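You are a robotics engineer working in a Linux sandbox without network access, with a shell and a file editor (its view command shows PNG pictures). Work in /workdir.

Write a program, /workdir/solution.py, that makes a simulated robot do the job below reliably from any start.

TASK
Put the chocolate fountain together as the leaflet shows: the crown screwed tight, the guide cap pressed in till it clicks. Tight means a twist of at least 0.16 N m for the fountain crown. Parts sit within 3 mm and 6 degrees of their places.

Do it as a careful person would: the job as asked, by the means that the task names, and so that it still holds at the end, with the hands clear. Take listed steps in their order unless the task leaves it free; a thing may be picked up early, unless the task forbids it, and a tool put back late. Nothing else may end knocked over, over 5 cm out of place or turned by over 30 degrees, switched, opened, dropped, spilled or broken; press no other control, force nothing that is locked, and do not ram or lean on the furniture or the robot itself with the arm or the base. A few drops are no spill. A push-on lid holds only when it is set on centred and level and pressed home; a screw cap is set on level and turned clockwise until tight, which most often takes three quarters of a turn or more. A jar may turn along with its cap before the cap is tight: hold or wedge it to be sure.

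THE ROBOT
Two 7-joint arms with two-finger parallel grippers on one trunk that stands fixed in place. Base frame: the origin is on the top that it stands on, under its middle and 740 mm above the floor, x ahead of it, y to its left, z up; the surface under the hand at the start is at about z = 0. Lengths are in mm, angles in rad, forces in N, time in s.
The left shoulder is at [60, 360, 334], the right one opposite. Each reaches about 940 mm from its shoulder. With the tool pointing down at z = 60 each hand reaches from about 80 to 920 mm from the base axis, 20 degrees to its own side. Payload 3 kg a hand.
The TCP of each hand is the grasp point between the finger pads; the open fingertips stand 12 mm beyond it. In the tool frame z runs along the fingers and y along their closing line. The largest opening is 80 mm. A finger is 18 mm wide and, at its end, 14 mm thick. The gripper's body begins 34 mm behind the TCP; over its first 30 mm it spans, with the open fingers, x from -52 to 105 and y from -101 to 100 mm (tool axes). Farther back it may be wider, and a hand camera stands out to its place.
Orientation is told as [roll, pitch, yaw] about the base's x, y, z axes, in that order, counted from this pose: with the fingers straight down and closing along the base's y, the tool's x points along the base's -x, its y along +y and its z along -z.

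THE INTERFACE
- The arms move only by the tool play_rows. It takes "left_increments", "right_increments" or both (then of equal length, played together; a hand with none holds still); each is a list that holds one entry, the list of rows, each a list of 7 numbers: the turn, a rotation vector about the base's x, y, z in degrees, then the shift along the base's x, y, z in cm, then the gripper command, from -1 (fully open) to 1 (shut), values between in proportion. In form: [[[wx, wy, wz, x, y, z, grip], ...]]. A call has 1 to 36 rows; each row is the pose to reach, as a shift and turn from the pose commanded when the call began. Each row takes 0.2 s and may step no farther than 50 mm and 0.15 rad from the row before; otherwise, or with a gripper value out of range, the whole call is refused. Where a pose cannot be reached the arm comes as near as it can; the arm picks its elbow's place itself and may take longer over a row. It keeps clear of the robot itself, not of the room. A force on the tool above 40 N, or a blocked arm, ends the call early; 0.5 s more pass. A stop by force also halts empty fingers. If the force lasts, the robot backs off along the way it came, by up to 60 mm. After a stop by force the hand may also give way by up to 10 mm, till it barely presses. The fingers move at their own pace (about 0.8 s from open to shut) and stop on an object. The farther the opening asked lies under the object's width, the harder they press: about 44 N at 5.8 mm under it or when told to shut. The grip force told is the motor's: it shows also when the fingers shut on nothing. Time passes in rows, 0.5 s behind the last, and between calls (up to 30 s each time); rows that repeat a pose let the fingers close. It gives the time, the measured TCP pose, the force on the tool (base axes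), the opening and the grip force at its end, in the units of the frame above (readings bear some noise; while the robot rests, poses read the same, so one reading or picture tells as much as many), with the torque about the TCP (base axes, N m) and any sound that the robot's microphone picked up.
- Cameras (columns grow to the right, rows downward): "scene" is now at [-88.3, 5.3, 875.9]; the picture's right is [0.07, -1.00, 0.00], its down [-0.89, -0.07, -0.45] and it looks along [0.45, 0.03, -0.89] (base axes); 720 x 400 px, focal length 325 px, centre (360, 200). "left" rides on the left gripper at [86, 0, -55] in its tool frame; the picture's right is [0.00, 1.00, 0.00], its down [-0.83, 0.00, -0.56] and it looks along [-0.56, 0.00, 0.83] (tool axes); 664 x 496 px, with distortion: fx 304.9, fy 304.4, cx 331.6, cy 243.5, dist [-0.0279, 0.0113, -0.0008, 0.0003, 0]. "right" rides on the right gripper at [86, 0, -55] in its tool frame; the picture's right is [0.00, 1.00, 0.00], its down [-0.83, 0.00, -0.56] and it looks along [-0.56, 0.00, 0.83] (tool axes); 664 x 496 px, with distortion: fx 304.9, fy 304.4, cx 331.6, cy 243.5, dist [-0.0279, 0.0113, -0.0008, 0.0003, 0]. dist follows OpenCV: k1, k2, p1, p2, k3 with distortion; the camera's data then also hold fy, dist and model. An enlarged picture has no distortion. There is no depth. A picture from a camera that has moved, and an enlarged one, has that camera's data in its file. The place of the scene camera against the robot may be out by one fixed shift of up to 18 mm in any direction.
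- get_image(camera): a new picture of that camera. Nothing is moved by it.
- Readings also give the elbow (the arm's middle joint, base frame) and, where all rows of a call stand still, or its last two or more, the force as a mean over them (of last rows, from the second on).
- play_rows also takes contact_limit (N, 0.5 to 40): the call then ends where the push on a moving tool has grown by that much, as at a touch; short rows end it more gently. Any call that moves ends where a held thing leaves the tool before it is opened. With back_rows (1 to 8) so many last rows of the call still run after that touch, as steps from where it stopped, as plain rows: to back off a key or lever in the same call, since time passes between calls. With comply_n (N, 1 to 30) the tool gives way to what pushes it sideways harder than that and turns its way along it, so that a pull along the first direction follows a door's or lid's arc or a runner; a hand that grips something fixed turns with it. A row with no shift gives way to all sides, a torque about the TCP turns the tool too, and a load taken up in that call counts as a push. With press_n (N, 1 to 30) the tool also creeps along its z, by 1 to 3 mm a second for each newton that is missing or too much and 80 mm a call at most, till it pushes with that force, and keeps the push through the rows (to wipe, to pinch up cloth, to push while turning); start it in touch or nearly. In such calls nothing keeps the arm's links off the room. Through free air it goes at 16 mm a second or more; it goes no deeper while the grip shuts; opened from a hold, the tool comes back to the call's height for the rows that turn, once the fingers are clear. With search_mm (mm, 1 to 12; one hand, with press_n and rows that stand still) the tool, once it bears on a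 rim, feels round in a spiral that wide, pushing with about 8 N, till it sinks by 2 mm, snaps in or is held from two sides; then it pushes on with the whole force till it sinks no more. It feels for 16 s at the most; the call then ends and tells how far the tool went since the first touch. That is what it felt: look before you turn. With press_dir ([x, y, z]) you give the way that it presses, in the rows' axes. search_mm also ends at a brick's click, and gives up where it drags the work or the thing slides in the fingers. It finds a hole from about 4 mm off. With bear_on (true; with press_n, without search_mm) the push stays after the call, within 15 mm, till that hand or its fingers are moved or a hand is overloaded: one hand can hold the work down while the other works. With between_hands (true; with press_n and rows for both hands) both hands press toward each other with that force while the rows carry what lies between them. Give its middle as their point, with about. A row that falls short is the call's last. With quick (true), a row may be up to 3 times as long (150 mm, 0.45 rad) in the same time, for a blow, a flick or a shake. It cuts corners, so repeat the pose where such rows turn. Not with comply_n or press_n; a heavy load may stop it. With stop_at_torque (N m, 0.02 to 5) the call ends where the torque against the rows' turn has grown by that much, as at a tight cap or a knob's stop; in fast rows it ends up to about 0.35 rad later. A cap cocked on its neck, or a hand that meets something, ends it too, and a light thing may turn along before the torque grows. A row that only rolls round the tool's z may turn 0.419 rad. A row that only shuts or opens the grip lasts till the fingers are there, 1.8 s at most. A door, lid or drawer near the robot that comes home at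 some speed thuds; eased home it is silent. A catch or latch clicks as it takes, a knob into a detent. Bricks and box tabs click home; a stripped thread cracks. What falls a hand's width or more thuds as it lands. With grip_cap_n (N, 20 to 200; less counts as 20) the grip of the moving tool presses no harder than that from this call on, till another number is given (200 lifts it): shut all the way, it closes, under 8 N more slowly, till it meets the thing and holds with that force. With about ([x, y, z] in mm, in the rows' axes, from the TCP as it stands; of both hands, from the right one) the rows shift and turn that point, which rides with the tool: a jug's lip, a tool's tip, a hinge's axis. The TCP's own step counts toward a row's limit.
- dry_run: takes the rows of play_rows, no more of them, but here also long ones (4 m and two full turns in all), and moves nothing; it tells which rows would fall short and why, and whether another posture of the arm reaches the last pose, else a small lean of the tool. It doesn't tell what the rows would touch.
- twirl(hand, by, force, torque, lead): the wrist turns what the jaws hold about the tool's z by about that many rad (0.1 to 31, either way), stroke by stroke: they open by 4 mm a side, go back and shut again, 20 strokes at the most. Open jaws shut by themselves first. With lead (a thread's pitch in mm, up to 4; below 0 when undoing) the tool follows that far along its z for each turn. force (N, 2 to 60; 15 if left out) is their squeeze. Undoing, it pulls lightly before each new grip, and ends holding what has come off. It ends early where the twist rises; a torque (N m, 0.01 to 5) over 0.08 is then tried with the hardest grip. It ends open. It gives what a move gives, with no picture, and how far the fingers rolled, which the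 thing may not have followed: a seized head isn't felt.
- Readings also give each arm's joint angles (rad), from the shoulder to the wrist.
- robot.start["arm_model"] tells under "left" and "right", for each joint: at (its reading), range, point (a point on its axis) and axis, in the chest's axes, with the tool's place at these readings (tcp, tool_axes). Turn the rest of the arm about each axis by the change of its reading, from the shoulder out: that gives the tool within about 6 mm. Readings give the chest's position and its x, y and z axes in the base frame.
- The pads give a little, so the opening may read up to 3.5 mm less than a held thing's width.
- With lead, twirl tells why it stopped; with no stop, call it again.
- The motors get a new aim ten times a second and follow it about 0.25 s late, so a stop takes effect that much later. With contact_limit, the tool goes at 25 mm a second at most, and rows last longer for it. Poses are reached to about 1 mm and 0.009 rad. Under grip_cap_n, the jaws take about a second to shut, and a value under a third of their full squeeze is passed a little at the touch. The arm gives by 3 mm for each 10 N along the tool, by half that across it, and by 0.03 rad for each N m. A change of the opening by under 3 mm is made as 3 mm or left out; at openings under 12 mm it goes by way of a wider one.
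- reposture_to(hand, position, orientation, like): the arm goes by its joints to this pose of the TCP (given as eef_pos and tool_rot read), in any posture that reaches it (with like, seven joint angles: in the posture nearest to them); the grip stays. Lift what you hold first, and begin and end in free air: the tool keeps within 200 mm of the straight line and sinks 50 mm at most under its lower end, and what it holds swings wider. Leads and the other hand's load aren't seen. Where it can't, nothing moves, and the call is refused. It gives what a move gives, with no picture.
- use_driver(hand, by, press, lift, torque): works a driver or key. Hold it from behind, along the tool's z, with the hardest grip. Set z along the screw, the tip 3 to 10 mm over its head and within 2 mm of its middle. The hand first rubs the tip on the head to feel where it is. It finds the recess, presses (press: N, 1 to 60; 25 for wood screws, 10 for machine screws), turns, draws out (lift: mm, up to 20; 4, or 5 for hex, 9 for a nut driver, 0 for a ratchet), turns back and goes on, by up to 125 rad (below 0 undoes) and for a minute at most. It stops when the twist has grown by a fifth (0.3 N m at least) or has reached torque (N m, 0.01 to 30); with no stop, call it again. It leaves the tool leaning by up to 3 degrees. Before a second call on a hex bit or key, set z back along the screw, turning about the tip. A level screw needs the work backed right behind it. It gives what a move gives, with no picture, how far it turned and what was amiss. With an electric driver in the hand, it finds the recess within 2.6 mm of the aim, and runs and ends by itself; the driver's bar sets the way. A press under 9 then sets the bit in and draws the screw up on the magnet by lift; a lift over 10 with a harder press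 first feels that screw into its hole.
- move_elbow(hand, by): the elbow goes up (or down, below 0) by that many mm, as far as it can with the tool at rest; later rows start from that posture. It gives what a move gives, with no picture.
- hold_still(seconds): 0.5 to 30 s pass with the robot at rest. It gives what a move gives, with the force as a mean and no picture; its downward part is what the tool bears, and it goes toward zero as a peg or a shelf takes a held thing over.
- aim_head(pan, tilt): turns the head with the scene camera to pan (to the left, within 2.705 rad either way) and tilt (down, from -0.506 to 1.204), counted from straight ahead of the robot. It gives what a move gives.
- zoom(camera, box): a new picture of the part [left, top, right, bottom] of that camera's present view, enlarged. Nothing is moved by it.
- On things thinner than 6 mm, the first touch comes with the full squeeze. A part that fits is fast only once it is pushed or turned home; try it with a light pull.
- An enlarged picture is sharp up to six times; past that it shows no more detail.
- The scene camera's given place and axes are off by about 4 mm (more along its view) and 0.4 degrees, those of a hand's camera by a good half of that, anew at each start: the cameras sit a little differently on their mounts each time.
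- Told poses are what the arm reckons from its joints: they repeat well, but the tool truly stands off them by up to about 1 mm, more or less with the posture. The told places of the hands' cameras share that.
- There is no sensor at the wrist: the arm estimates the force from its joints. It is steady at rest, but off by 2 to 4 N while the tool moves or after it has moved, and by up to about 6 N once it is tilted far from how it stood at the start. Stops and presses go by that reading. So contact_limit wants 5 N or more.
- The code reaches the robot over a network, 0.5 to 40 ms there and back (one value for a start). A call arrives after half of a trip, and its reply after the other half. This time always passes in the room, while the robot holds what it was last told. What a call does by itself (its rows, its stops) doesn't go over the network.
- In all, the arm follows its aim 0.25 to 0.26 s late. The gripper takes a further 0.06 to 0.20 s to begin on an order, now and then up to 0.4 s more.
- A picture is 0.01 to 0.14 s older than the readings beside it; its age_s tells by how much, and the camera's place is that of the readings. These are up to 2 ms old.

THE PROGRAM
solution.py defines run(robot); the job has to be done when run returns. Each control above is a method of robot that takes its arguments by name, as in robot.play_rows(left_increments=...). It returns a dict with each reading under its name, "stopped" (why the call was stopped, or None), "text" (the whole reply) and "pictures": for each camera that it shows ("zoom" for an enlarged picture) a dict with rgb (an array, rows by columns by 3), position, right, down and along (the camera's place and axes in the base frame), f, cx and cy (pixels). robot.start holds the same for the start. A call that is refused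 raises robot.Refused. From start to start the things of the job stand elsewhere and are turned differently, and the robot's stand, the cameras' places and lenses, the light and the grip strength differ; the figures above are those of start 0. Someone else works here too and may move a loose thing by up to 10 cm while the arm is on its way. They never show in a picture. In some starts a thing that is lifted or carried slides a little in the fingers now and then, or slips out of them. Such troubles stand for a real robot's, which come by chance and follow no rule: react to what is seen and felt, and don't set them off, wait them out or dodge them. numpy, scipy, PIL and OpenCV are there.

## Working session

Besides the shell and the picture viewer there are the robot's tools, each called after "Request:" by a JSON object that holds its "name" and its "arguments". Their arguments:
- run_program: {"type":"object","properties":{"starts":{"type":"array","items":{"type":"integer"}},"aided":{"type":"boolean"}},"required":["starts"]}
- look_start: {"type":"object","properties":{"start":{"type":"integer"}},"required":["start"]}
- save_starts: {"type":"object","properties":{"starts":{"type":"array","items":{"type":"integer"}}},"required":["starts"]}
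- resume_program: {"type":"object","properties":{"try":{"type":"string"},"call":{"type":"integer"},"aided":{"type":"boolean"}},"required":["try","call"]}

Start 0 reads:
time: 0.0
left_eef_pos: [501.2, 355.9, 347.9]
left_tool_rot: [0.0, 0.0, 0.0]
left_force: [0.0, 0.0, 0.0]
left_wrist_torque: [0.0, 0.0, 0.0]
left_finger_gap: 80.0
left_grip_force: 0.1
left_joint angles: [0.012, -0.332, -0.003, 2.384, -0.002, 1.091, 0.01]
left_elbow: [35.0, 360.9, 660.0]
right_eef_pos: [573.8, -132.2, 386.3]
right_tool_rot: [0.0, 0.002, 0.0]
right_force: [0.0, 0.0, 0.0]
right_wrist_torque: [0.0, 0.0, 0.0]
right_finger_gap: 80.0
right_grip_force: 0.1
right_joint angles: [0.326, 0.009, 0.091, 1.916, 0.0, 1.218, 0.417]
right_elbow: [137.9, -326.1, 648.9]
chest position: [0.0, 0.2, 334.1]
chest axes: [[1.0, 0.0002, 0.0], [-0.0002, 1.0, 0.0], [0.0, 0.0, 1.0]]
head pan, tilt: [0.075, 1.1]
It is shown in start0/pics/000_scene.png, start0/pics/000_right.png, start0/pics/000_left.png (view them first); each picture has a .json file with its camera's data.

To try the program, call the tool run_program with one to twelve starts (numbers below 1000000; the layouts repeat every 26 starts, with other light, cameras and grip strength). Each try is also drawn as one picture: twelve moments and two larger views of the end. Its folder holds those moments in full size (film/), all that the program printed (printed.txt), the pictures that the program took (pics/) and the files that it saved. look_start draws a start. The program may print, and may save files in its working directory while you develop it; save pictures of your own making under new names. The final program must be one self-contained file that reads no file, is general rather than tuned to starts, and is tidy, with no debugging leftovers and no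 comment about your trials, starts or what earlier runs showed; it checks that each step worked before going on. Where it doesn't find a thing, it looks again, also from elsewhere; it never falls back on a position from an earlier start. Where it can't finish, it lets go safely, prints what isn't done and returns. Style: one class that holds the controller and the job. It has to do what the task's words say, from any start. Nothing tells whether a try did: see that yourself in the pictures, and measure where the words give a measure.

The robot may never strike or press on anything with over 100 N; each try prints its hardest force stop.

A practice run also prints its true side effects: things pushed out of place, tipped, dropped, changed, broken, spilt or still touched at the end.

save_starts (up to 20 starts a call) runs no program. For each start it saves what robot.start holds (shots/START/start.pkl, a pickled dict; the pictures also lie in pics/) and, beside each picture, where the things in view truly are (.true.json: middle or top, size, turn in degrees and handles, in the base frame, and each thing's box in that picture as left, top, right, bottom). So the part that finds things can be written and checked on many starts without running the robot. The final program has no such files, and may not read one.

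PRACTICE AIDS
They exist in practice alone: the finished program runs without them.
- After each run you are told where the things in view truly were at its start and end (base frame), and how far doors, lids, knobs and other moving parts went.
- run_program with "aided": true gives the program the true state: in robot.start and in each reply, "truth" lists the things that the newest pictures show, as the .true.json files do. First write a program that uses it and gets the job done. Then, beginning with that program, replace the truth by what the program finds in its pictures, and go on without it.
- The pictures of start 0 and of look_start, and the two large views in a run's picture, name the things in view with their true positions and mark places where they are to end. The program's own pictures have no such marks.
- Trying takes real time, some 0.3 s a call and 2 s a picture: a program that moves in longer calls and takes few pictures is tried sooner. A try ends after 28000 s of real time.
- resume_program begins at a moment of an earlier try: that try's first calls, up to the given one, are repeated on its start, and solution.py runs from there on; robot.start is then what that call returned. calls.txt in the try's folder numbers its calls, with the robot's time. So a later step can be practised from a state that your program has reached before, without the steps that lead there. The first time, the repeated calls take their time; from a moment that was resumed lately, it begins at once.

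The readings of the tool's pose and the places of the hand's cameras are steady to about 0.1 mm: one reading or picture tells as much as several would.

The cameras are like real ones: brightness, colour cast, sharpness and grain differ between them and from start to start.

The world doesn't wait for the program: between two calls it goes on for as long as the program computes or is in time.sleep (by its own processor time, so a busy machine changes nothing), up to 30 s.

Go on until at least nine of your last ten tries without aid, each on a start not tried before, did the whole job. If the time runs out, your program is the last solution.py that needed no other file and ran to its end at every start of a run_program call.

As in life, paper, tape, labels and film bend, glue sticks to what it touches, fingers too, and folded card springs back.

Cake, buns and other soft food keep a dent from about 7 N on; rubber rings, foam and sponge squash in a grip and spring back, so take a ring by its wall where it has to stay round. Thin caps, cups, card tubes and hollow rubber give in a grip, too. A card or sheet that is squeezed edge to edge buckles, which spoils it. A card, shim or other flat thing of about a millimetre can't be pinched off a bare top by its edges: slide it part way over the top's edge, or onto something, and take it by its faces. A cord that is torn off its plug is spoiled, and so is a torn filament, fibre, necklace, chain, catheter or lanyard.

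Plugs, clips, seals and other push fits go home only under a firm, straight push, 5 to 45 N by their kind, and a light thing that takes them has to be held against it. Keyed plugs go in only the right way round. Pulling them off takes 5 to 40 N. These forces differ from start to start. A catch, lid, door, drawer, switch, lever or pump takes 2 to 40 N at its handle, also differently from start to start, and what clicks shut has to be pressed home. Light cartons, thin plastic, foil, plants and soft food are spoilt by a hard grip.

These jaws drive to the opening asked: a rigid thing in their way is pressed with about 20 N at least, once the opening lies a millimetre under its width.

```bash
cd /workdir; ls -laR . | head -60; cat start0/pics/*.json; nproc; free -g; python3 -V; pip list 2>/dev/null
```

```text
.:
total 16
drwxr-xr-x  4 agent agent 4096 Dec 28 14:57 .
drwxr-xr-x 22 root  root  4096 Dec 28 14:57 ..
drwxr-xr-x  2 agent agent 4096 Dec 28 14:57 pics
drwxr-xr-x  3 agent agent 4096 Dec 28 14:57 start0

./pics:
total 8
drwxr-xr-x 2 agent agent 4096 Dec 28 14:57 .
drwxr-xr-x 4 agent agent 4096 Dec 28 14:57 ..

./start0:
total 12
drwxr-xr-x 3 agent agent 4096 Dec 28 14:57 .
drwxr-xr-x 4 agent agent 4096 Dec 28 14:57 ..
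drwxr-xr-x 2 agent agent 4096 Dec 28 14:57 pics

./start0/pics:
total 1200
drwxr-xr-x 2 agent agent   4096 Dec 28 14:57 .
drwxr-xr-x 3 agent agent   4096 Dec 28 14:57 ..
-rw-r--r-- 1 agent agent    271 Jan  1  1970 000_left.json
-rw-r--r-- 1 agent agent 387804 Jan  1  1970 000_left.png
-rw-r--r-- 1 agent agent    271 Jan  1  1970 000_right.json
-rw-r--r-- 1 agent agent 351751 Jan  1  1970 000_right.png
-rw-r--r-- 1 agent agent    193 Jan  1  1970 000_scene.json
-rw-r--r-- 1 agent agent 464944 Jan  1  1970 000_scene.png
{"position": [414.5, 356.7, 402.3], "right": [-0.0002, 1.0, 0.0006], "down": [0.8267, -0.0002, 0.5626], "along": [0.5626, 0.0007, -0.8267], "f": 304.9, "cx": 331.6, "cy": 243.5, "fy": 304.4, "dist": [-0.0279, 0.0113, -0.0008, 0.0003, 0], "model": "radial", "age_s": 0.03}{"position": [487.5, -132.4, 441.6], "right": [-0.0005, 1.0, -0.0004], "down": [0.8272, 0.0006, 0.5619], "along": [0.5619, -0.0, -0.8272], "f": 304.9, "cx": 331.6, "cy": 243.5, "fy": 304.4, "dist": [-0.0279, 0.0113, -0.0008, 0.0003, 0], "model": "radial", "age_s": 0.036}{"position": [-88.3, 5.3, 875.9], "right": [0.0747, -0.9972, 0.0], "down": [-0.8887, -0.0666, -0.4537], "along": [0.4524, 0.0339, -0.8912], "f": 325.1, "cx": 360.0, "cy": 200.0, "age_s": 0.038}2
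               total        used        free      shared  buff/cache   available
Mem:               3           0           3           0           0           3
Swap:              0           0           0
Python 3.13.15
```

View /workdir/start0/pics/000_scene.png

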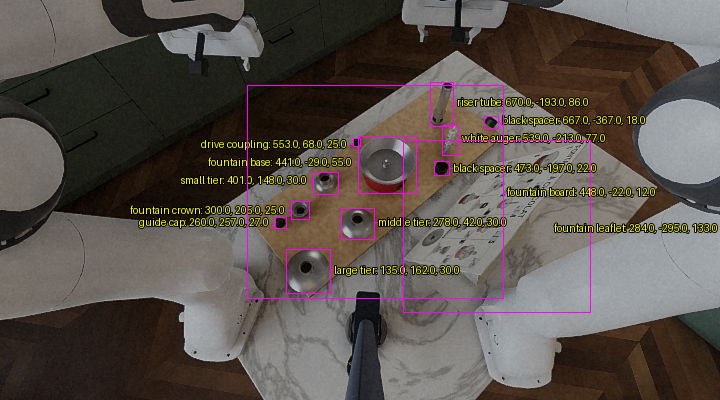

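View /workdir/start0/pics/000_right.png

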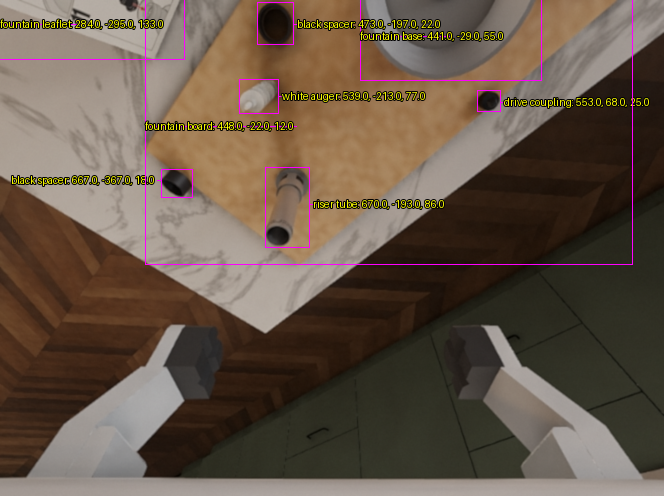

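View /workdir/start0/pics/000_left.png

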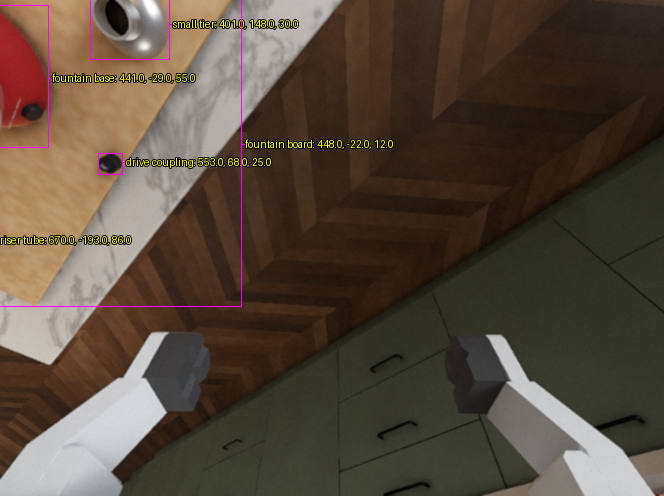

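Request:
{"name": "save_starts", "arguments": {"starts": [0,1,2,3,4,5,6,7,8,9,10,11,12,13,14,15,16,17,18,19]}}

```text
shots/0: start.pkl, pics/000_scene.true.json, pics/000_right.true.json, pics/000_left.true.json
shots/1: start.pkl, pics/000_scene.true.json, pics/000_right.true.json, pics/000_left.true.json
shots/2: start.pkl, pics/000_scene.true.json, pics/000_right.true.json, pics/000_left.true.json
shots/3: start.pkl, pics/000_scene.true.json, pics/000_right.true.json, pics/000_left.true.json
shots/4: start.pkl, pics/000_scene.true.json, pics/000_right.true.json, pics/000_left.true.json
shots/5: start.pkl, pics/000_scene.true.json, pics/000_right.true.json, pics/000_left.true.json
shots/6: start.pkl, pics/000_scene.true.json, pics/000_right.true.json, pics/000_left.true.json
shots/7: start.pkl, pics/000_scene.true.json, pics/000_right.true.json, pics/000_left.true.json
shots/8: start.pkl, pics/000_scene.true.json, pics/000_right.true.json, pics/000_left.true.json
shots/9: start.pkl, pics/000_scene.true.json, pics/000_right.true.json, pics/000_left.true.json
shots/10: start.pkl, pics/000_scene.true.json, pics/000_right.true.json, pics/000_left.true.json
shots/11: start.pkl, pics/000_scene.true.json, pics/000_right.true.json, pics/000_left.true.json
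shots/12: start.pkl, pics/000_scene.true.json, pics/000_right.true.json, pics/000_left.true.json
shots/13: start.pkl, pics/000_scene.true.json, pics/000_right.true.json, pics/000_left.true.json
shots/14: start.pkl, pics/000_scene.true.json, pics/000_right.true.json, pics/000_left.true.json
shots/15: start.pkl, pics/000_scene.true.json, pics/000_right.true.json, pics/000_left.true.json
shots/16: start.pkl, pics/000_scene.true.json, pics/000_right.true.json, pics/000_left.true.json
shots/17: start.pkl, pics/000_scene.true.json, pics/000_right.true.json, pics/000_left.true.json
shots/18: start.pkl, pics/000_scene.true.json, pics/000_right.true.json, pics/000_left.true.json
shots/19: start.pkl, pics/000_scene.true.json, pics/000_right.true.json, pics/000_left.true.json
```

Request:
{"name": "save_starts", "arguments": {"starts": [20,21,22,23,24,25]}}

```text
shots/20: start.pkl, pics/000_scene.true.json, pics/000_right.true.json, pics/000_left.true.json
shots/21: start.pkl, pics/000_scene.true.json, pics/000_right.true.json, pics/000_left.true.json
shots/22: start.pkl, pics/000_scene.true.json, pics/000_right.true.json, pics/000_left.true.json
shots/23: start.pkl, pics/000_scene.true.json, pics/000_right.true.json, pics/000_left.true.json
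shots/24: start.pkl, pics/000_scene.true.json, pics/000_right.true.json, pics/000_left.true.json
shots/25: start.pkl, pics/000_scene.true.json, pics/000_right.true.json, pics/000_left.true.json
```

```bash
cd /workdir; cat shots/0/pics/000_scene.true.json; echo; python3 -c "
import pickle
d=pickle.load(open('shots/0/start.pkl','rb'))
for k,v in d.items():
    if k=='pictures':
        for c,p in v.items(): print(c,{a:(b if a!='rgb' else b.shape) for a,b in p.items()})
    else: print(k,repr(v))
"; python3 -c "
import numpy, scipy, cv2, PIL; print(numpy.__version__, scipy.__version__, cv2.__version__, PIL.__version__)"; python3 -c "import sklearn"; python3 -c "import torch"; python3 -c "import matplotlib"; which gcc g++ cc
```

```text
{"time_s": 0.0, "things": [{"name": "fountain base", "centre": [441.0, -29.0, 55.0], "size": [161.0, 161.0, 86.0], "yaw": 135.0, "tilt": 0, "foot_top_z": [12.0, 98.0], "box": [358, 136, 416, 193]}, {"name": "drive coupling", "centre": [553.0, 68.0, 25.0], "size": [22.0, 22.0, 26.0], "yaw": -145.0, "tilt": 0, "foot_top_z": [12.0, 38.0], "box": [353, 138, 360, 146]}, {"name": "white auger", "centre": [539.0, -213.0, 77.0], "size": [22.0, 22.0, 130.0], "yaw": 135.0, "tilt": 0, "foot_top_z": [12.0, 142.0], "box": [442, 125, 458, 155]}, {"name": "riser tube", "centre": [670.0, -193.0, 86.0], "size": [50.0, 50.0, 148.0], "yaw": -50.0, "tilt": 0, "foot_top_z": [12.0, 160.0], "box": [430, 82, 453, 126]}, {"name": "large tier", "centre": [135.0, 162.0, 30.0], "size": [116.0, 116.0, 35.0], "yaw": -96.0, "tilt": 0, "foot_top_z": [12.0, 47.0], "handles": [[135.0, 162.0, 38.0]], "box": [286, 249, 330, 293]}, {"name": "black spacer", "centre": [667.0, -367.0, 18.0], "size": [38.0, 38.0, 20.0], "yaw": 53.0, "tilt": 32, "foot_top_z": [-2.0, 38.0], "box":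 [484, 116, 498, 128]}, {"name": "middle tier", "centre": [278.0, 42.0, 30.0], "size": [94.0, 94.0, 35.0], "yaw": 135.0, "tilt": 0, "foot_top_z": [12.0, 47.0], "handles": [[278.0, 42.0, 38.0]], "box": [341, 208, 374, 239]}, {"name": "black spacer", "centre": [473.0, -197.0, 22.0], "size": [38.0, 38.0, 20.0], "yaw": 114.0, "tilt": 0, "foot_top_z": [12.0, 32.0], "box": [434, 161, 449, 175]}, {"name": "small tier", "centre": [401.0, 148.0, 30.0], "size": [72.0, 72.0, 35.0], "yaw": 156.0, "tilt": 0, "foot_top_z": [12.0, 47.0], "handles": [[401.0, 148.0, 38.0]], "box": [313, 172, 338, 194]}, {"name": "fountain crown", "centre": [300.0, 205.0, 25.0], "size": [50.0, 50.0, 26.0], "yaw": 135.0, "tilt": 0, "foot_top_z": [12.0, 38.0], "box": [291, 201, 309, 219]}, {"name": "guide cap", "centre": [260.0, 257.0, 27.0], "size": [30.0, 30.0, 29.0], "yaw": 61.0, "tilt": 0, "foot_top_z": [12.0, 41.0], "box": [275, 217, 286, 228]}, {"name": "fountain board", "centre": [448.0, -22.0, 12.0], "size": [780.0, 300.0, 23.0], "yaw": 135.0, "tilt": 0, "foot_top_z": [0.0, 23.0], "box": [247, 85, 503, 298]}, {"name": "fountain leaflet", "centre": [284.0, -295.0, 133.0], "size": [420.0, 193.0, 265.0], "yaw": 140.0, "tilt": 0, "foot_top_z": [0.0, 265.0], "box": [403, 140, 590, 312]}]}
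stopped None
text 'time: 0.0\nleft_eef_pos: [501.2, 355.9, 347.9]\nleft_tool_rot: [0.0, 0.0, 0.0]\nleft_force: [0.0, 0.0, 0.0]\nleft_wrist_torque: [0.0, 0.0, 0.0]\nleft_finger_gap: 80.0\nleft_grip_force: 0.1\nleft_joint angles: [0.012, -0.332, -0.003, 2.384, -0.002, 1.091, 0.01]\nleft_elbow: [35.0, 360.9, 660.0]\nright_eef_pos: [573.8, -132.2, 386.3]\nright_tool_rot: [0.0, 0.002, 0.0]\nright_force: [0.0, 0.0, 0.0]\nright_wrist_torque: [0.0, 0.0, 0.0]\nright_finger_gap: 80.0\nright_grip_force: 0.1\nright_joint angles: [0.326, 0.009, 0.091, 1.916, 0.0, 1.218, 0.417]\nright_elbow: [137.9, -326.1, 648.9]\nchest position: [0.0, 0.2, 334.1]\nchest axes: [[1.0, 0.0002, 0.0], [-0.0002, 1.0, 0.0], [0.0, 0.0, 1.0]]\nhead pan, tilt: [0.075, 1.1]'
time 0.0
left_eef_pos [501.2, 355.9, 347.9]
left_tool_rot [0.0, 0.0, 0.0]
left_force [0.0, 0.0, 0.0]
left_wrist_torque [0.0, 0.0, 0.0]
left_finger_gap 80.0
left_grip_force 0.1
left_joint angles [0.012, -0.332, -0.003, 2.384, -0.002, 1.091, 0.01]
left_elbow [35.0, 360.9, 660.0]
right_eef_pos [573.8, -132.2, 386.3]
right_tool_rot [0.0, 0.002, 0.0]
right_force [0.0, 0.0, 0.0]
right_wrist_torque [0.0, 0.0, 0.0]
right_finger_gap 80.0
right_grip_force 0.1
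right_joint angles [0.326, 0.009, 0.091, 1.916, 0.0, 1.218, 0.417]
right_elbow [137.9, -326.1, 648.9]
chest position [0.0, 0.2, 334.1]
chest axes [[1.0, 0.0002, 0.0], [-0.0002, 1.0, 0.0], [0.0, 0.0, 1.0]]
head pan, tilt [0.075, 1.1]
scene {'position': array([-88.3,   5.3, 875.9]), 'right': array([ 0.0747, -0.9972,  0.    ]), 'down': array([-0.8887, -0.0666, -0.4537]), 'along': array([ 0.4524,  0.0339, -0.8912]), 'f': 325.1, 'cx': 360.0, 'cy': 200.0, 'age_s': 0.038, 'rgb': (400, 720, 3)}
right {'position': array([ 487.5, -132.4,  441.6]), 'right': array([-5.e-04,  1.e+00, -4.e-04]), 'down': array([8.272e-01, 6.000e-04, 5.619e-01]), 'along': array([ 0.5619, -0.    , -0.8272]), 'f': 304.9, 'cx': 331.6, 'cy': 243.5, 'fy': 304.4, 'dist': array([-0.0279,  0.0113, -0.0008,  0.0003,  0.    ]), 'model': 'radial', 'age_s': 0.036, 'rgb': (496, 664, 3)}
left {'position': array([414.5, 356.7, 402.3]), 'right': array([-2.e-04,  1.e+00,  6.e-04]), 'down': array([ 8.267e-01, -2.000e-04,  5.626e-01]), 'along': array([ 5.626e-01,  7.000e-04, -8.267e-01]), 'f': 304.9, 'cx': 331.6, 'cy': 243.5, 'fy': 304.4, 'dist': array([-0.0279,  0.0113, -0.0008,  0.0003,  0.    ]), 'model': 'radial', 'age_s': 0.03, 'rgb': (496, 664, 3)}
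arm_model {'left': {'at': [0.01309, -0.33249, -0.00314, 2.38482, -0.0014, 1.08996, 0.0103], 'range': [[-2.86234, 2.86234], [-1.72788, 1.72788], [-2.86234, 2.86234], [0.10472, 3.03687], [-2.86234, 2.86234], [-0.57596, 3.12414], [-3.64774, 2.07694]], 'point': [[60.0, 360.0, 0.0], [60.0, 360.0, 0.0], [-43.1, 361.3, 298.7], [34.8, 360.6, 325.7], [413.4, 356.6, 220.9], [413.4, 356.6, 220.9], [501.3, 355.7, 113.9]], 'axis': [[0.0, 0.0, -1.0], [0.0131, 0.9999, 0.0], [0.3264, -0.0043, -0.9452], [0.0101, 0.9999, -0.001], [-0.8863, 0.0095, 0.4631], [0.0108, 0.9999, 0.0003], [0.0007, -0.0003, 1.0]], 'slides': [False, False, False, False, False, False, False], 'tcp': [501.2, 355.7, 13.9], 'tool_axes': [[-1.0, 0.0005, 0.0007], [0.0005, 1.0, 0.0003], [-0.0007, 0.0003, -1.0]]}, 'right': {'at': [0.32707, 0.0089, 0.08988, 1.9162, -0.00087, 1.21876, 0.41731], 'range': [[-2.86234, 2.86234], [-1.72788, 1.72788], [-2.86234, 2.86234], [0.10472, 3.03687], [-2.86234, 2.86234], [-0.57596, 3.12414], [-3.64774, 2.07694]], 'point': [[60.0, -360.0, 0.0], [60.0, -360.0, 0.0], [62.7, -359.1, 316.0], [138.1, -325.7, 315.3], [493.5, -168.1, 259.4], [493.5, -168.1, 259.4], [573.7, -132.6, 152.3]], 'axis': [[0.0, 0.0, 1.0], [-0.3213, 0.947, 0.0], [0.0084, 0.0029, 1.0], [-0.4051, 0.9143, 0.0008], [0.8574, 0.3802, -0.3469], [-0.4054, 0.9142, 0.0], [-0.002, -0.0009, -1.0]], 'slides': [False, False, False, False, False, False, False], 'tcp': [573.5, -132.7, 52.3], 'tool_axes': [[-1.0, 0.0, 0.002], [0.0, 1.0, -0.0009], [-0.002, -0.0009, -1.0]]}}
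2.3.5 1.16.1 4.12.0 12.3.0Traceback (most recent call last):
  File "<string>", line 1, in <module>
    import sklearn
ModuleNotFoundError: No module named 'sklearn'
Traceback (most recent call last):
  File "<string>", line 1, in <module>
    import torch
ModuleNotFoundError: No module named 'torch'
Traceback (most recent call last):
  File "<string>", line 1, in <module>
    import matplotlib
ModuleNotFoundError: No module named 'matplotlib'
which: no gcc in (/usr/local/sbin:/usr/local/bin:/usr/sbin:/usr/bin:/sbin:/bin)
which: no g++ in (/usr/local/sbin:/usr/local/bin:/usr/sbin:/usr/bin:/sbin:/bin)
which: no cc in (/usr/local/sbin:/usr/local/bin:/usr/sbin:/usr/bin:/sbin:/bin)
```

```bash
cd /workdir; mkdir -p dev tmp; cat > dev/lay.py <<'E'
import json,pickle,numpy as np
for s in range(26):
    d=pickle.load(open(f'shots/{s}/start.pkl','rb'))
    T={}
    for c in ['scene','left','right']:
        for t in json.load(open(f'shots/{s}/pics/000_{c}.true.json'))['things']:
            T[(t['name'],tuple(t['centre']))]=t
    print('==',s,d['head pan, tilt'],d['pictures']['scene']['position'],d['pictures']['scene']['f'],d['chest position'],d['left_eef_pos'],d['right_eef_pos'])
    b=[t for t in T.values() if t['name']=='fountain board'][0]
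    a=np.radians(b['yaw']);R=np.array([[np.cos(a),np.sin(a)],[-np.sin(a),np.cos(a)]])
    for t in T.values():
        l=R@(np.array(t['centre'][:2])-b['centre'][:2])
        print('   %-18s'%t['name'],t['centre'],t['size'],t['yaw'],t['tilt'],t['foot_top_z'],'loc',l.round())
E
python3 dev/lay.py | head -190
```

```text
== 0 [0.075, 1.1] [-88.3   5.3 875.9] 325.1 [0.0, 0.2, 334.1] [501.2, 355.9, 347.9] [573.8, -132.2, 386.3]
   fountain base      [441.0, -29.0, 55.0] [161.0, 161.0, 86.0] 135.0 0 [12.0, 98.0] loc [-0. 10.]
   drive coupling     [553.0, 68.0, 25.0] [22.0, 22.0, 26.0] -145.0 0 [12.0, 38.0] loc [ -11. -138.]
   white auger        [539.0, -213.0, 77.0] [22.0, 22.0, 130.0] 135.0 0 [12.0, 142.0] loc [-199.   71.]
   riser tube         [670.0, -193.0, 86.0] [50.0, 50.0, 148.0] -50.0 0 [12.0, 160.0] loc [-278.  -36.]
   large tier         [135.0, 162.0, 30.0] [116.0, 116.0, 35.0] -96.0 0 [12.0, 47.0] loc [351.  91.]
   black spacer       [667.0, -367.0, 18.0] [38.0, 38.0, 20.0] 53.0 32 [-2.0, 38.0] loc [-399.   89.]
   middle tier        [278.0, 42.0, 30.0] [94.0, 94.0, 35.0] 135.0 0 [12.0, 47.0] loc [165.  75.]
   black spacer       [473.0, -197.0, 22.0] [38.0, 38.0, 20.0] 114.0 0 [12.0, 32.0] loc [-141.  106.]
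   small tier         [401.0, 148.0, 30.0] [72.0, 72.0, 35.0] 156.0 0 [12.0, 47.0] loc [153. -87.]
   fountain crown     [300.0, 205.0, 25.0] [50.0, 50.0, 26.0] 135.0 0 [12.0, 38.0] loc [265. -56.]
   guide cap          [260.0, 257.0, 27.0] [30.0, 30.0, 29.0] 61.0 0 [12.0, 41.0] loc [330. -64.]
   fountain board     [448.0, -22.0, 12.0] [780.0, 300.0, 23.0] 135.0 0 [0.0, 23.0] loc [0. 0.]
   fountain leaflet   [284.0, -295.0, 133.0] [420.0, 193.0, 265.0] 140.0 0 [0.0, 265.0] loc [-77. 309.]
== 1 [-0.14, 1.009] [-81.4 -11.1 882.9] 331.7 [0.0, -0.0, 334.0] [509.0, 312.1, 388.3] [608.6, -171.3, 341.0]
   fountain base      [442.0, -70.0, 55.0] [161.0, 161.0, 86.0] -169.0 0 [12.0, 98.0] loc [-11.  64.]
   drive coupling     [617.0, -57.0, 25.0] [22.0, 22.0, 26.0] -62.0 0 [12.0, 38.0] loc [   5. -111.]
   white auger        [431.0, -259.0, 77.0] [22.0, 22.0, 130.0] 89.0 0 [12.0, 142.0] loc [-200.   72.]
   riser tube         [386.0, -368.0, 86.0] [50.0, 50.0, 148.0] 125.0 0 [12.0, 160.0] loc [-310.  115.]
   large tier         [432.0, 296.0, 30.0] [116.0, 116.0, 35.0] -74.0 0 [12.0, 47.0] loc [355.  80.]
   black spacer       [554.0, -379.0, 22.0] [38.0, 38.0, 20.0] 39.0 0 [12.0, 32.0] loc [-318.  -54.]
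   middle tier        [435.0, 106.0, 30.0] [94.0, 94.0, 35.0] 89.0 0 [12.0, 47.0] loc [165.  74.]
   black spacer       [629.0, -321.0, 22.0] [38.0, 38.0, 20.0] 163.0 0 [12.0, 32.0] loc [-259. -128.]
   small tier         [623.0, 90.0, 30.0] [72.0, 72.0, 35.0] -174.0 0 [12.0, 47.0] loc [ 152. -114.]
   fountain crown     [561.0, 192.0, 25.0] [50.0, 50.0, 26.0] -67.0 0 [12.0, 38.0] loc [253. -51.]
   guide cap          [555.0, 283.0, 27.0] [30.0, 30.0, 29.0] 89.0 0 [12.0, 41.0] loc [344. -43.]
   fountain board     [506.0, -60.0, 12.0] [780.0, 300.0, 23.0] 89.0 0 [0.0, 23.0] loc [0. 0.]
== 2 [-0.061, 0.984] [-78.8  -4.9 884.8] 327.6 [-0.1, -0.0, 334.0] [550.4, 346.1, 312.8] [530.4, -192.4, 323.2]
   fountain base      [448.0, -23.0, 55.0] [161.0, 161.0, 86.0] 87.0 0 [12.0, 98.0] loc [ 7. 57.]
   drive coupling     [639.0, -58.0, 25.0] [22.0, 22.0, 26.0] -56.0 0 [12.0, 38.0] loc [ -28. -134.]
   white auger        [435.0, -230.0, 77.0] [22.0, 22.0, 130.0] 90.0 0 [12.0, 142.0] loc [-200.   70.]
   riser tube         [379.0, -304.0, 86.0] [50.0, 50.0, 148.0] 107.0 0 [12.0, 160.0] loc [-274.  126.]
   large tier         [413.0, 276.0, 30.0] [116.0, 116.0, 35.0] 14.0 0 [12.0, 47.0] loc [306.  92.]
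   black spacer       [588.0, -384.0, 22.0] [38.0, 38.0, 20.0] 113.0 0 [12.0, 32.0] loc [-354.  -83.]
   middle tier        [440.0, 129.0, 30.0] [94.0, 94.0, 35.0] 4.0 0 [12.0, 47.0] loc [159.  65.]
   black spacer       [453.0, -156.0, 22.0] [38.0, 38.0, 20.0] -81.0 0 [12.0, 32.0] loc [-126.   52.]
   small tier         [641.0, 59.0, 30.0] [72.0, 72.0, 35.0] 64.0 0 [12.0, 47.0] loc [  89. -136.]
   fountain crown     [560.0, 235.0, 25.0] [50.0, 50.0, 26.0] 90.0 0 [12.0, 38.0] loc [265. -55.]
   guide cap          [572.0, 305.0, 27.0] [30.0, 30.0, 29.0] -92.0 0 [12.0, 41.0] loc [335. -67.]
   fountain board     [505.0, -30.0, 12.0] [780.0, 300.0, 23.0] 90.0 0 [0.0, 23.0] loc [0. 0.]
   fountain leaflet   [227.0, -82.0, 133.0] [420.0, 193.0, 265.0] 90.0 0 [0.0, 265.0] loc [-52. 278.]
== 3 [-0.056, 0.977] [-78.3  -4.7 885.4] 286.9 [0.1, 0.2, 334.0] [601.4, 282.2, 311.1] [562.4, -136.2, 329.5]
   fountain base      [475.0, -59.0, 55.0] [161.0, 161.0, 86.0] -91.0 0 [12.0, 98.0] loc [-16.  34.]
   drive coupling     [604.0, -58.0, 25.0] [22.0, 22.0, 26.0] -8.0 0 [12.0, 38.0] loc [-18. -95.]
   white auger        [444.0, -244.0, 77.0] [22.0, 22.0, 130.0] 91.0 0 [12.0, 142.0] loc [-201.   69.]
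   riser tube         [408.0, -317.0, 86.0] [50.0, 50.0, 148.0] 163.0 0 [12.0, 160.0] loc [-273.  106.]
   large tier         [437.0, 256.0, 30.0] [116.0, 116.0, 35.0] 91.0 0 [12.0, 47.0] loc [299.  67.]
   black spacer       [624.0, -183.0, 22.0] [38.0, 38.0, 20.0] -151.0 0 [12.0, 32.0] loc [-143. -113.]
   middle tier        [400.0, 124.0, 30.0] [94.0, 94.0, 35.0] 85.0 0 [12.0, 47.0] loc [168. 106.]
   black spacer       [442.0, -408.0, 22.0] [38.0, 38.0, 20.0] 95.0 0 [12.0, 32.0] loc [-365.   73.]
   small tier         [618.0, 97.0, 30.0] [72.0, 72.0, 35.0] -71.0 0 [12.0, 47.0] loc [ 137. -111.]
   fountain crown     [538.0, 217.0, 25.0] [50.0, 50.0, 26.0] -11.0 0 [12.0, 38.0] loc [258. -34.]
   guide cap          [536.0, 288.0, 27.0] [30.0, 30.0, 29.0] 175.0 0 [12.0, 41.0] loc [329. -33.]
   fountain board     [509.0, -42.0, 12.0] [780.0, 300.0, 23.0] 91.0 0 [0.0, 23.0] loc [0. 0.]
   fountain leaflet   [193.0, -37.0, 133.0] [420.0, 193.0, 265.0] 86.0 0 [0.0, 265.0] loc [ 11. 316.]
== 4 [0.086, 1.009] [-80.9   6.8 882.9] 285.8 [-0.2, 0.1, 334.0] [503.9, 402.9, 362.7] [563.0, -165.1, 305.8]
   fountain base      [495.0, -30.0, 55.0] [161.0, 161.0, 86.0] 90.0 0 [12.0, 98.0] loc [-0. 10.]
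   drive coupling     [555.0, -165.0, 25.0] [22.0, 22.0, 26.0] 90.0 0 [12.0, 38.0] loc [-135.  -50.]
   white auger        [435.0, -230.0, 77.0] [22.0, 22.0, 130.0] 90.0 0 [12.0, 142.0] loc [-200.   70.]
   riser tube         [465.0, -390.0, 86.0] [50.0, 50.0, 148.0] 175.0 0 [12.0, 160.0] loc [-360.   40.]
   large tier         [424.0, 319.0, 30.0] [116.0, 116.0, 35.0] -103.0 0 [12.0, 47.0] loc [349.  81.]
   black spacer       [629.0, -183.0, 22.0] [38.0, 38.0, 20.0] -45.0 0 [12.0, 32.0] loc [-153. -124.]
   middle tier        [430.0, 135.0, 30.0] [94.0, 94.0, 35.0] 90.0 0 [12.0, 47.0] loc [165.  75.]
   black spacer       [388.0, -192.0, 22.0] [38.0, 38.0, 20.0] -84.0 0 [12.0, 32.0] loc [-162.  117.]
   small tier         [589.0, 156.0, 30.0] [72.0, 72.0, 35.0] 93.0 0 [12.0, 47.0] loc [186. -84.]
   fountain crown     [560.0, 235.0, 25.0] [50.0, 50.0, 26.0] 90.0 0 [12.0, 38.0] loc [265. -55.]
   guide cap          [547.0, 334.0, 27.0] [30.0, 30.0, 29.0] 98.0 0 [12.0, 41.0] loc [364. -42.]
   fountain board     [505.0, -30.0, 12.0] [780.0, 300.0, 23.0] 90.0 0 [0.0, 23.0] loc [0. 0.]
   fountain leaflet   [221.0, -65.0, 133.0] [420.0, 193.0, 265.0] 90.0 0 [0.0, 265.0] loc [-35. 284.]
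== 5 [-0.178, 1.042] [-84.5 -13.6 880.4] 250.1 [-0.2, -0.3, 334.0] [434.7, 291.1, 327.0] [652.4, -220.4, 311.1]
   fountain base      [501.0, -14.0, 55.0] [161.0, 161.0, 86.0] 91.0 0 [12.0, 98.0] loc [ 0. 10.]
   drive coupling     [627.0, -123.0, 25.0] [22.0, 22.0, 26.0] 108.0 0 [12.0, 38.0] loc [-111. -114.]
   white auger        [446.0, -216.0, 77.0] [22.0, 22.0, 130.0] 91.0 0 [12.0, 142.0] loc [-201.   69.]
   riser tube         [434.0, -388.0, 86.0] [50.0, 50.0, 148.0] 159.0 0 [12.0, 160.0] loc [-373.   84.]
   large tier         [424.0, 342.0, 30.0] [116.0, 116.0, 35.0] 88.0 0 [12.0, 47.0] loc [357.  81.]
   black spacer       [417.0, -260.0, 22.0] [38.0, 38.0, 20.0] -178.0 0 [12.0, 32.0] loc [-244.   98.]
   middle tier        [654.0, 111.0, 30.0] [94.0, 94.0, 35.0] -79.0 0 [12.0, 47.0] loc [ 122. -145.]
   black spacer       [377.0, -89.0, 22.0] [38.0, 38.0, 20.0] 46.0 0 [12.0, 32.0] loc [-73. 135.]
   small tier         [664.0, 247.0, 27.0] [72.0, 72.0, 35.0] -125.0 18 [-5.0, 60.0] loc [ 258. -158.]
   fountain crown     [561.0, 265.0, 25.0] [50.0, 50.0, 26.0] 91.0 0 [12.0, 38.0] loc [278. -55.]
   guide cap          [464.0, 182.0, 27.0] [30.0, 30.0, 29.0] -171.0 0 [12.0, 41.0] loc [197.  44.]
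   fountain board     [511.0, -14.0, 12.0] [780.0, 300.0, 23.0] 91.0 0 [0.0, 23.0] loc [0. 0.]
   fountain leaflet   [217.0, -1.0, 133.0] [420.0, 193.0, 265.0] 84.0 0 [0.0, 265.0] loc [ 18. 294.]
== 6 [0.159, 0.97] [-78.7  13.  886. ] 277.1 [0.0, -0.0, 334.0] [448.9, 256.2, 339.7] [503.2, -155.1, 309.6]
   fountain base      [504.0, -29.0, 55.0] [161.0, 161.0, 86.0] 89.0 0 [12.0, 98.0] loc [-0. 10.]
   drive coupling     [621.0, -73.0, 25.0] [22.0, 22.0, 26.0] -68.0 0 [12.0, 38.0] loc [ -42. -108.]
   white auger        [441.0, -228.0, 77.0] [22.0, 22.0, 130.0] 89.0 0 [12.0, 142.0] loc [-200.   70.]
   riser tube         [498.0, -214.0, 86.0] [50.0, 50.0, 148.0] -97.0 0 [12.0, 160.0] loc [-185.   13.]
   large tier         [453.0, 329.0, 30.0] [116.0, 116.0, 35.0] 13.0 0 [12.0, 47.0] loc [357.  67.]
   black spacer       [384.0, -28.0, 22.0] [38.0, 38.0, 20.0] -80.0 0 [12.0, 32.0] loc [ -1. 130.]
   middle tier        [441.0, 137.0, 30.0] [94.0, 94.0, 35.0] 89.0 0 [12.0, 47.0] loc [165.  76.]
   black spacer       [592.0, -380.0, 22.0] [38.0, 38.0, 20.0] 70.0 0 [12.0, 32.0] loc [-350.  -84.]
   small tier         [646.0, 188.0, 30.0] [72.0, 72.0, 35.0] -89.0 0 [12.0, 47.0] loc [ 219. -128.]
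   fountain crown     [557.0, 173.0, 25.0] [50.0, 50.0, 26.0] -28.0 0 [12.0, 38.0] loc [203. -39.]
   guide cap          [559.0, 316.0, 27.0] [30.0, 30.0, 29.0] 89.0 0 [12.0, 41.0] loc [346. -39.]
   fountain board     [514.0, -29.0, 12.0] [780.0, 300.0, 23.0] 89.0 0 [0.0, 23.0] loc [0. 0.]
   fountain leaflet   [194.0, -25.0, 133.0] [420.0, 193.0, 265.0] 83.0 0 [0.0, 265.0] loc [ -2. 320.]
== 7 [0.271, 1.002] [-83.   21.3 883.4] 263.8 [-0.0, 0.1, 333.9] [533.8, 408.9, 351.4] [669.8, -152.0, 338.8]
   fountain base      [499.0, -25.0, 55.0] [161.0, 161.0, 86.0] 91.0 0 [12.0, 98.0] loc [ 0. 10.]
   drive coupling     [642.0, 24.0, 25.0] [22.0, 22.0, 26.0] -129.0 0 [12.0, 38.0] loc [  47. -134.]
   white auger        [443.0, -226.0, 77.0] [22.0, 22.0, 130.0] 91.0 0 [12.0, 142.0] loc [-200.   69.]
   riser tube         [657.0, -122.0, 86.0] [50.0, 50.0, 148.0] -89.0 0 [12.0, 160.0] loc [-100. -146.]
   large tier         [410.0, 310.0, 30.0] [116.0, 116.0, 35.0] 20.0 0 [12.0, 47.0] loc [337.  93.]
   black spacer       [586.0, -178.0, 22.0] [38.0, 38.0, 20.0] -100.0 0 [12.0, 32.0] loc [-154.  -74.]
   middle tier        [431.0, 138.0, 30.0] [94.0, 94.0, 35.0] 91.0 0 [12.0, 47.0] loc [164.  75.]
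   black spacer       [577.0, -256.0, 22.0] [38.0, 38.0, 20.0] -162.0 0 [12.0, 32.0] loc [-232.  -64.]
   small tier         [647.0, 237.0, 30.0] [72.0, 72.0, 35.0] 94.0 0 [12.0, 47.0] loc [ 260. -143.]
   fountain crown     [541.0, 224.0, 25.0] [50.0, 50.0, 26.0] 173.0 0 [12.0, 38.0] loc [248. -36.]
   guide cap          [564.0, 291.0, 27.0] [30.0, 30.0, 29.0] -133.0 0 [12.0, 41.0] loc [315. -61.]
   fountain board     [509.0, -25.0, 12.0] [780.0, 300.0, 23.0] 91.0 0 [0.0, 23.0] loc [0. 0.]
== 8 [0.07, 0.942] [-75.8   6.  888.3] 243.0 [0.0, -0.1, 334.0] [523.3, 289.0, 314.7] [538.6, -158.9, 385.5]
   fountain base      [474.0, -49.0, 55.0] [161.0, 161.0, 86.0] 84.0 0 [12.0, 98.0] loc [-21.  31.]
   drive coupling     [641.0, -63.0, 25.0] [22.0, 22.0, 26.0] -41.0 0 [12.0, 38.0] loc [ -35. -136.]
   white auger        [434.0, -228.0, 77.0] [22.0, 22.0, 130.0] 90.0 0 [12.0, 142.0] loc [-200.   71.]
   riser tube         [612.0, -232.0, 86.0] [50.0, 50.0, 148.0] 161.0 0 [12.0, 160.0] loc [-204. -107.]
   large tier         [434.0, 307.0, 30.0] [116.0, 116.0, 35.0] -56.0 0 [12.0, 47.0] loc [335.  71.]
   black spacer       [475.0, -297.0, 22.0] [38.0, 38.0, 20.0] -175.0 0 [12.0, 32.0] loc [-269.   30.]
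   middle tier        [431.0, 137.0, 30.0] [94.0, 94.0, 35.0] 90.0 0 [12.0, 47.0] loc [165.  74.]
   black spacer       [589.0, -368.0, 22.0] [38.0, 38.0, 20.0] -50.0 0 [12.0, 32.0] loc [-340.  -84.]
   small tier         [644.0, 79.0, 30.0] [72.0, 72.0, 35.0] -103.0 0 [12.0, 47.0] loc [ 107. -139.]
   fountain crown     [562.0, 237.0, 25.0] [50.0, 50.0, 26.0] 90.0 0 [12.0, 38.0] loc [265. -57.]
   guide cap          [558.0, 302.0, 27.0] [30.0, 30.0, 29.0] 58.0 0 [12.0, 41.0] loc [330. -53.]
   fountain board     [505.0, -28.0, 12.0] [780.0, 300.0, 23.0] 90.0 0 [0.0, 23.0] loc [0. 0.]
== 9 [0.042, 0.972] [-77.9   3.5 885.9] 278.9 [0.0, 0.1, 334.2] [496.9, 311.5, 305.1] [511.8, -83.1, 328.4]
   fountain base      [437.0, -47.0, 55.0] [161.0, 161.0, 86.0] 94.0 0 [12.0, 98.0] loc [-17.  68.]
   drive coupling     [578.0, -154.0, 25.0] [22.0, 22.0, 26.0] -155.0 0 [12.0, 38.0] loc [-124.  -73.]
   white auger        [435.0, -230.0, 77.0] [22.0, 22.0, 130.0] 90.0 0 [12.0, 142.0] loc [-200.   70.]
   riser tube         [473.0, -333.0, 86.0] [50.0, 50.0, 148.0] 69.0 0 [12.0, 160.0] loc [-303.   32.]
   large tier         [408.0, 344.0, 30.0] [116.0, 116.0, 35.0] -74.0 1 [11.0, 48.0] loc [374.  97.]
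   black spacer       [617.0, -249.0, 22.0] [38.0, 38.0, 20.0] -138.0 0 [12.0, 32.0] loc [-219. -112.]
   middle tier        [654.0, 229.0, 30.0] [94.0, 94.0, 35.0] 5.0 0 [12.0, 47.0] loc [ 259. -149.]
   black spacer       [490.0, -429.0, 18.0] [38.0, 38.0, 20.0] 18.0 32 [-3.0, 40.0] loc [-399.   15.]
   small tier         [408.0, 119.0, 30.0] [72.0, 72.0, 35.0] 49.0 0 [12.0, 47.0] loc [149.  97.]
   fountain crown     [545.0, 250.0, 25.0] [50.0, 50.0, 26.0] 1.0 0 [12.0, 38.0] loc [280. -40.]
   guide cap          [545.0, 315.0, 27.0] [30.0, 30.0, 29.0] 90.0 0 [12.0, 41.0] loc [345. -40.]
   fountain board     [505.0, -30.0, 12.0] [780.0, 300.0, 23.0] 90.0 0 [0.0, 23.0] loc [0. 0.]
   fountain leaflet   [207.0, -36.0, 133.0] [420.0, 193.0, 265.0] 91.0 0 [0.0, 265.0] loc [ -6. 298.]
== 10 [0.044, 0.993] [-79.5   3.5 884.1] 271.7 [0.0, 0.0, 334.0] [602.0, 354.8, 378.2] [550.2, -151.6, 329.5]
   fountain base      [463.0, -37.0, 55.0] [161.0, 161.0, 86.0] -169.0 0 [12.0, 98.0] loc [ 7. 34.]
   drive coupling     [625.0, -106.0, 25.0] [22.0, 22.0, 26.0] -46.0 0 [12.0, 38.0] loc [ -62. -128.]
   white auger        [426.0, -243.0, 77.0] [22.0, 22.0, 130.0] 90.0 0 [12.0, 142.0] loc [-199.   71.]
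   riser tube         [378.0, -429.0, 86.0] [50.0, 50.0, 148.0] 109.0 0 [12.0, 160.0] loc [-385.  119.]
   large tier         [417.0, 326.0, 30.0] [116.0, 116.0, 35.0] 64.0 0 [12.0, 47.0] loc [370.  80.]
   black spacer       [629.0, -244.0, 22.0] [38.0, 38.0, 20.0] -154.0 0 [12.0, 32.0] loc [-200. -132.]
   middle tier        [399.0, 142.0, 30.0] [94.0, 94.0, 35.0] -91.0 0 [12.0, 47.0] loc [186.  98.]
   black spacer       [554.0, -187.0, 22.0] [38.0, 38.0, 20.0] -72.0 0 [12.0, 32.0] loc [-143.  -57.]
   small tier         [620.0, 78.0, 30.0] [72.0, 72.0, 35.0] -77.0 0 [12.0, 47.0] loc [ 122. -123.]
   fountain crown     [565.0, 197.0, 25.0] [50.0, 50.0, 26.0] 133.0 0 [12.0, 38.0] loc [241. -68.]
   guide cap          [554.0, 313.0, 27.0] [30.0, 30.0, 29.0] -92.0 0 [12.0, 41.0] loc [357. -57.]
   fountain board     [497.0, -44.0, 12.0] [780.0, 300.0, 23.0] 90.0 0 [0.0, 23.0] loc [0. 0.]
== 11 [-0.086, 0.949] [-76.4  -7.1 887.7] 249.4 [-0.1, 0.0, 333.8] [476.3, 313.3, 325.4] [670.0, -165.9, 360.6]
   fountain base      [431.0, -103.0, 55.0] [161.0, 161.0, 86.0] 99.0 0 [12.0, 98.0] loc [-73.  74.]
   drive coupling     [638.0, -101.0, 25.0] [22.0, 22.0, 26.0] 2.0 0 [12.0, 38.0] loc [ -71. -133.]
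   white auger        [435.0, -230.0, 77.0] [22.0, 22.0, 130.0] 90.0 0 [12.0, 142.0] loc [-200.   70.]
   riser tube         [614.0, -196.0, 86.0] [50.0, 50.0, 148.0] -49.0 0 [12.0, 160.0] loc [-166. -109.]
   large tier         [440.0, 270.0, 30.0] [116.0, 116.0, 35.0] 90.0 0 [12.0, 47.0] loc [300.  65.]
   black spacer       [577.0, -410.0, 22.0] [38.0, 38.0, 20.0] 24.0 0 [12.0, 32.0] loc [-380.  -72.]
   middle tier        [460.0, 114.0, 30.0] [94.0, 94.0, 35.0] -93.0 0 [12.0, 47.0] loc [144.  45.]
   black spacer       [391.0, -384.0, 22.0] [38.0, 38.0, 20.0] 170.0 0 [12.0, 32.0] loc [-354.  114.]
   small tier         [624.0, 318.0, 30.0] [72.0, 72.0, 35.0] -122.0 0 [12.0, 47.0] loc [ 348. -119.]
   fountain crown     [566.0, 219.0, 25.0] [50.0, 50.0, 26.0] -120.0 0 [12.0, 38.0] loc [249. -61.]
   guide cap          [545.0, 315.0, 27.0] [30.0, 30.0, 29.0] 90.0 0 [12.0, 41.0] loc [345. -40.]
   fountain board     [505.0, -30.0, 12.0] [780.0, 300.0, 23.0] 90.0 0 [0.0, 23.0] loc [0. 0.]
   fountain leaflet   [200.0, 54.0, 133.0] [420.0, 193.0, 265.0] 95.0 0 [0.0, 265.0] loc [ 84. 305.]
== 12 [0.038, 0.803] [-66.3   3.6 900.8] 243.6 [0.1, 0.0, 334.0] [597.0, 301.5, 339.4] [583.0, -115.7, 332.6]
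   fountain base      [507.0, -9.0, 55.0] [161.0, 161.0, 86.0] -94.0 0 [12.0, 98.0] loc [17. -5.]
   drive coupling     [637.0, 24.0, 25.0] [22.0, 22.0, 26.0] 29.0 0 [12.0, 38.0] loc [  50. -135.]
   white auger        [431.0, -226.0, 77.0] [22.0, 22.0, 130.0] 90.0 0 [12.0, 142.0] loc [-200.   71.]
   riser tube         [455.0, -384.0, 86.0] [50.0, 50.0, 148.0] 141.0 0 [12.0, 160.0] loc [-358.   47.]
   large tier         [413.0, 309.0, 30.0] [116.0, 116.0, 35.0] 91.0 0 [12.0, 47.0] loc [335.  89.]
   black spacer       [379.0, -390.0, 22.0] [38.0, 38.0, 20.0] 163.0 0 [12.0, 32.0] loc [-364.  123.]
   middle tier        [428.0, 139.0, 30.0] [94.0, 94.0, 35.0] 90.0 0 [12.0, 47.0] loc [165.  74.]
   black spacer       [543.0, -393.0, 22.0] [38.0, 38.0, 20.0] -131.0 0 [12.0, 32.0] loc [-367.  -41.]
   small tier         [586.0, -174.0, 30.0] [72.0, 72.0, 35.0] 48.0 0 [12.0, 47.0] loc [-148.  -84.]
   fountain crown     [548.0, 223.0, 25.0] [50.0, 50.0, 26.0] -78.0 0 [12.0, 38.0] loc [249. -46.]
   guide cap          [568.0, 343.0, 27.0] [30.0, 30.0, 29.0] 25.0 0 [12.0, 41.0] loc [369. -66.]
   fountain board     [502.0, -26.0, 12.0] [780.0, 300.0, 23.0] 90.0 0 [0.0, 23.0] loc [0. 0.]
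== 13 [0.03, 0.979] [-78.3   2.5 885.3] 269.8 [-0.1, 0.1, 333.9] [547.0, 229.6, 313.3] [499.7, -168.1, 302.9]
   fountain base      [466.0, -115.0, 55.0] [161.0, 161.0, 86.0] 180.0 0 [12.0, 98.0] loc [-62.  53.]
   drive coupling     [602.0, -61.0, 25.0] [22.0, 22.0, 26.0] -16.0 0 [12.0, 38.0] loc [ -8. -83.]
   white auger        [451.0, -254.0, 77.0] [22.0, 22.0, 130.0] 90.0 0 [12.0, 142.0] loc [-201.   68.]
   riser tube         [557.0, -339.0, 86.0] [50.0, 50.0, 148.0] -107.0 0 [12.0, 160.0] loc [-286.  -38.]
   large tier         [422.0, 299.0, 30.0] [116.0, 116.0, 35.0] -152.0 0 [12.0, 47.0] loc [352.  97.]
   black spacer       [605.0, -421.0, 22.0] [38.0, 38.0, 20.0] -17.0 0 [12.0, 32.0] loc [-368.  -86.]
   middle tier        [431.0, 107.0, 30.0] [94.0, 94.0, 35.0] 126.0 0 [12.0, 47.0] loc [160.  88.]
   black spacer       [667.0, -88.0, 22.0] [38.0, 38.0, 20.0] -158.0 0 [12.0, 32.0] loc [ -35. -148.]
   small tier         [584.0, 100.0, 30.0] [72.0, 72.0, 35.0] 70.0 0 [12.0, 47.0] loc [153. -65.]
   fountain crown     [572.0, 212.0, 25.0] [50.0, 50.0, 26.0] 90.0 0 [12.0, 38.0] loc [265. -53.]
   guide cap          [547.0, 307.0, 27.0] [30.0, 30.0, 29.0] -65.0 0 [12.0, 41.0] loc [360. -28.]
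   fountain board     [519.0, -53.0, 12.0] [780.0, 300.0, 23.0] 90.0 0 [0.0, 23.0] loc [0. 0.]Traceback (most recent call last):
  File "/workdir/dev/lay.py", line 13, in <module>
    print('   %-18s'%t['name'],t['centre'],t['size'],t['yaw'],t['tilt'],t['foot_top_z'],'loc',l.round())
    ~~~~~^^^^^^^^^^^^^^^^^^^^^^^^^^^^^^^^^^^^^^^^^^^^^^^^^^^^^^^^^^^^^^^^^^^^^^^^^^^^^^^^^^^^^^^^^^^^^^^
BrokenPipeError: [Errno 32] Broken pipe
```

```bash
cd /workdir; cat > dev/mont.py <<'E'
import pickle,numpy as np,cv2
for k in range(0,26,9):
    ims=[pickle.load(open(f'shots/{s}/start.pkl','rb'))['pictures']['scene']['rgb'].copy() for s in range(k,min(26,k+9))]
    for i,im in enumerate(ims): cv2.putText(im,str(k+i),(5,25),0,0.8,(255,255,0),2)
    while len(ims)<9: ims.append(ims[0]*0)
    m=np.vstack([np.hstack(ims[r*3:r*3+3]) for r in range(3)])
    cv2.imwrite(f'tmp/m{k}.png',m[...,::-1])
E
python3 dev/mont.py
```

```text
(no output)
```

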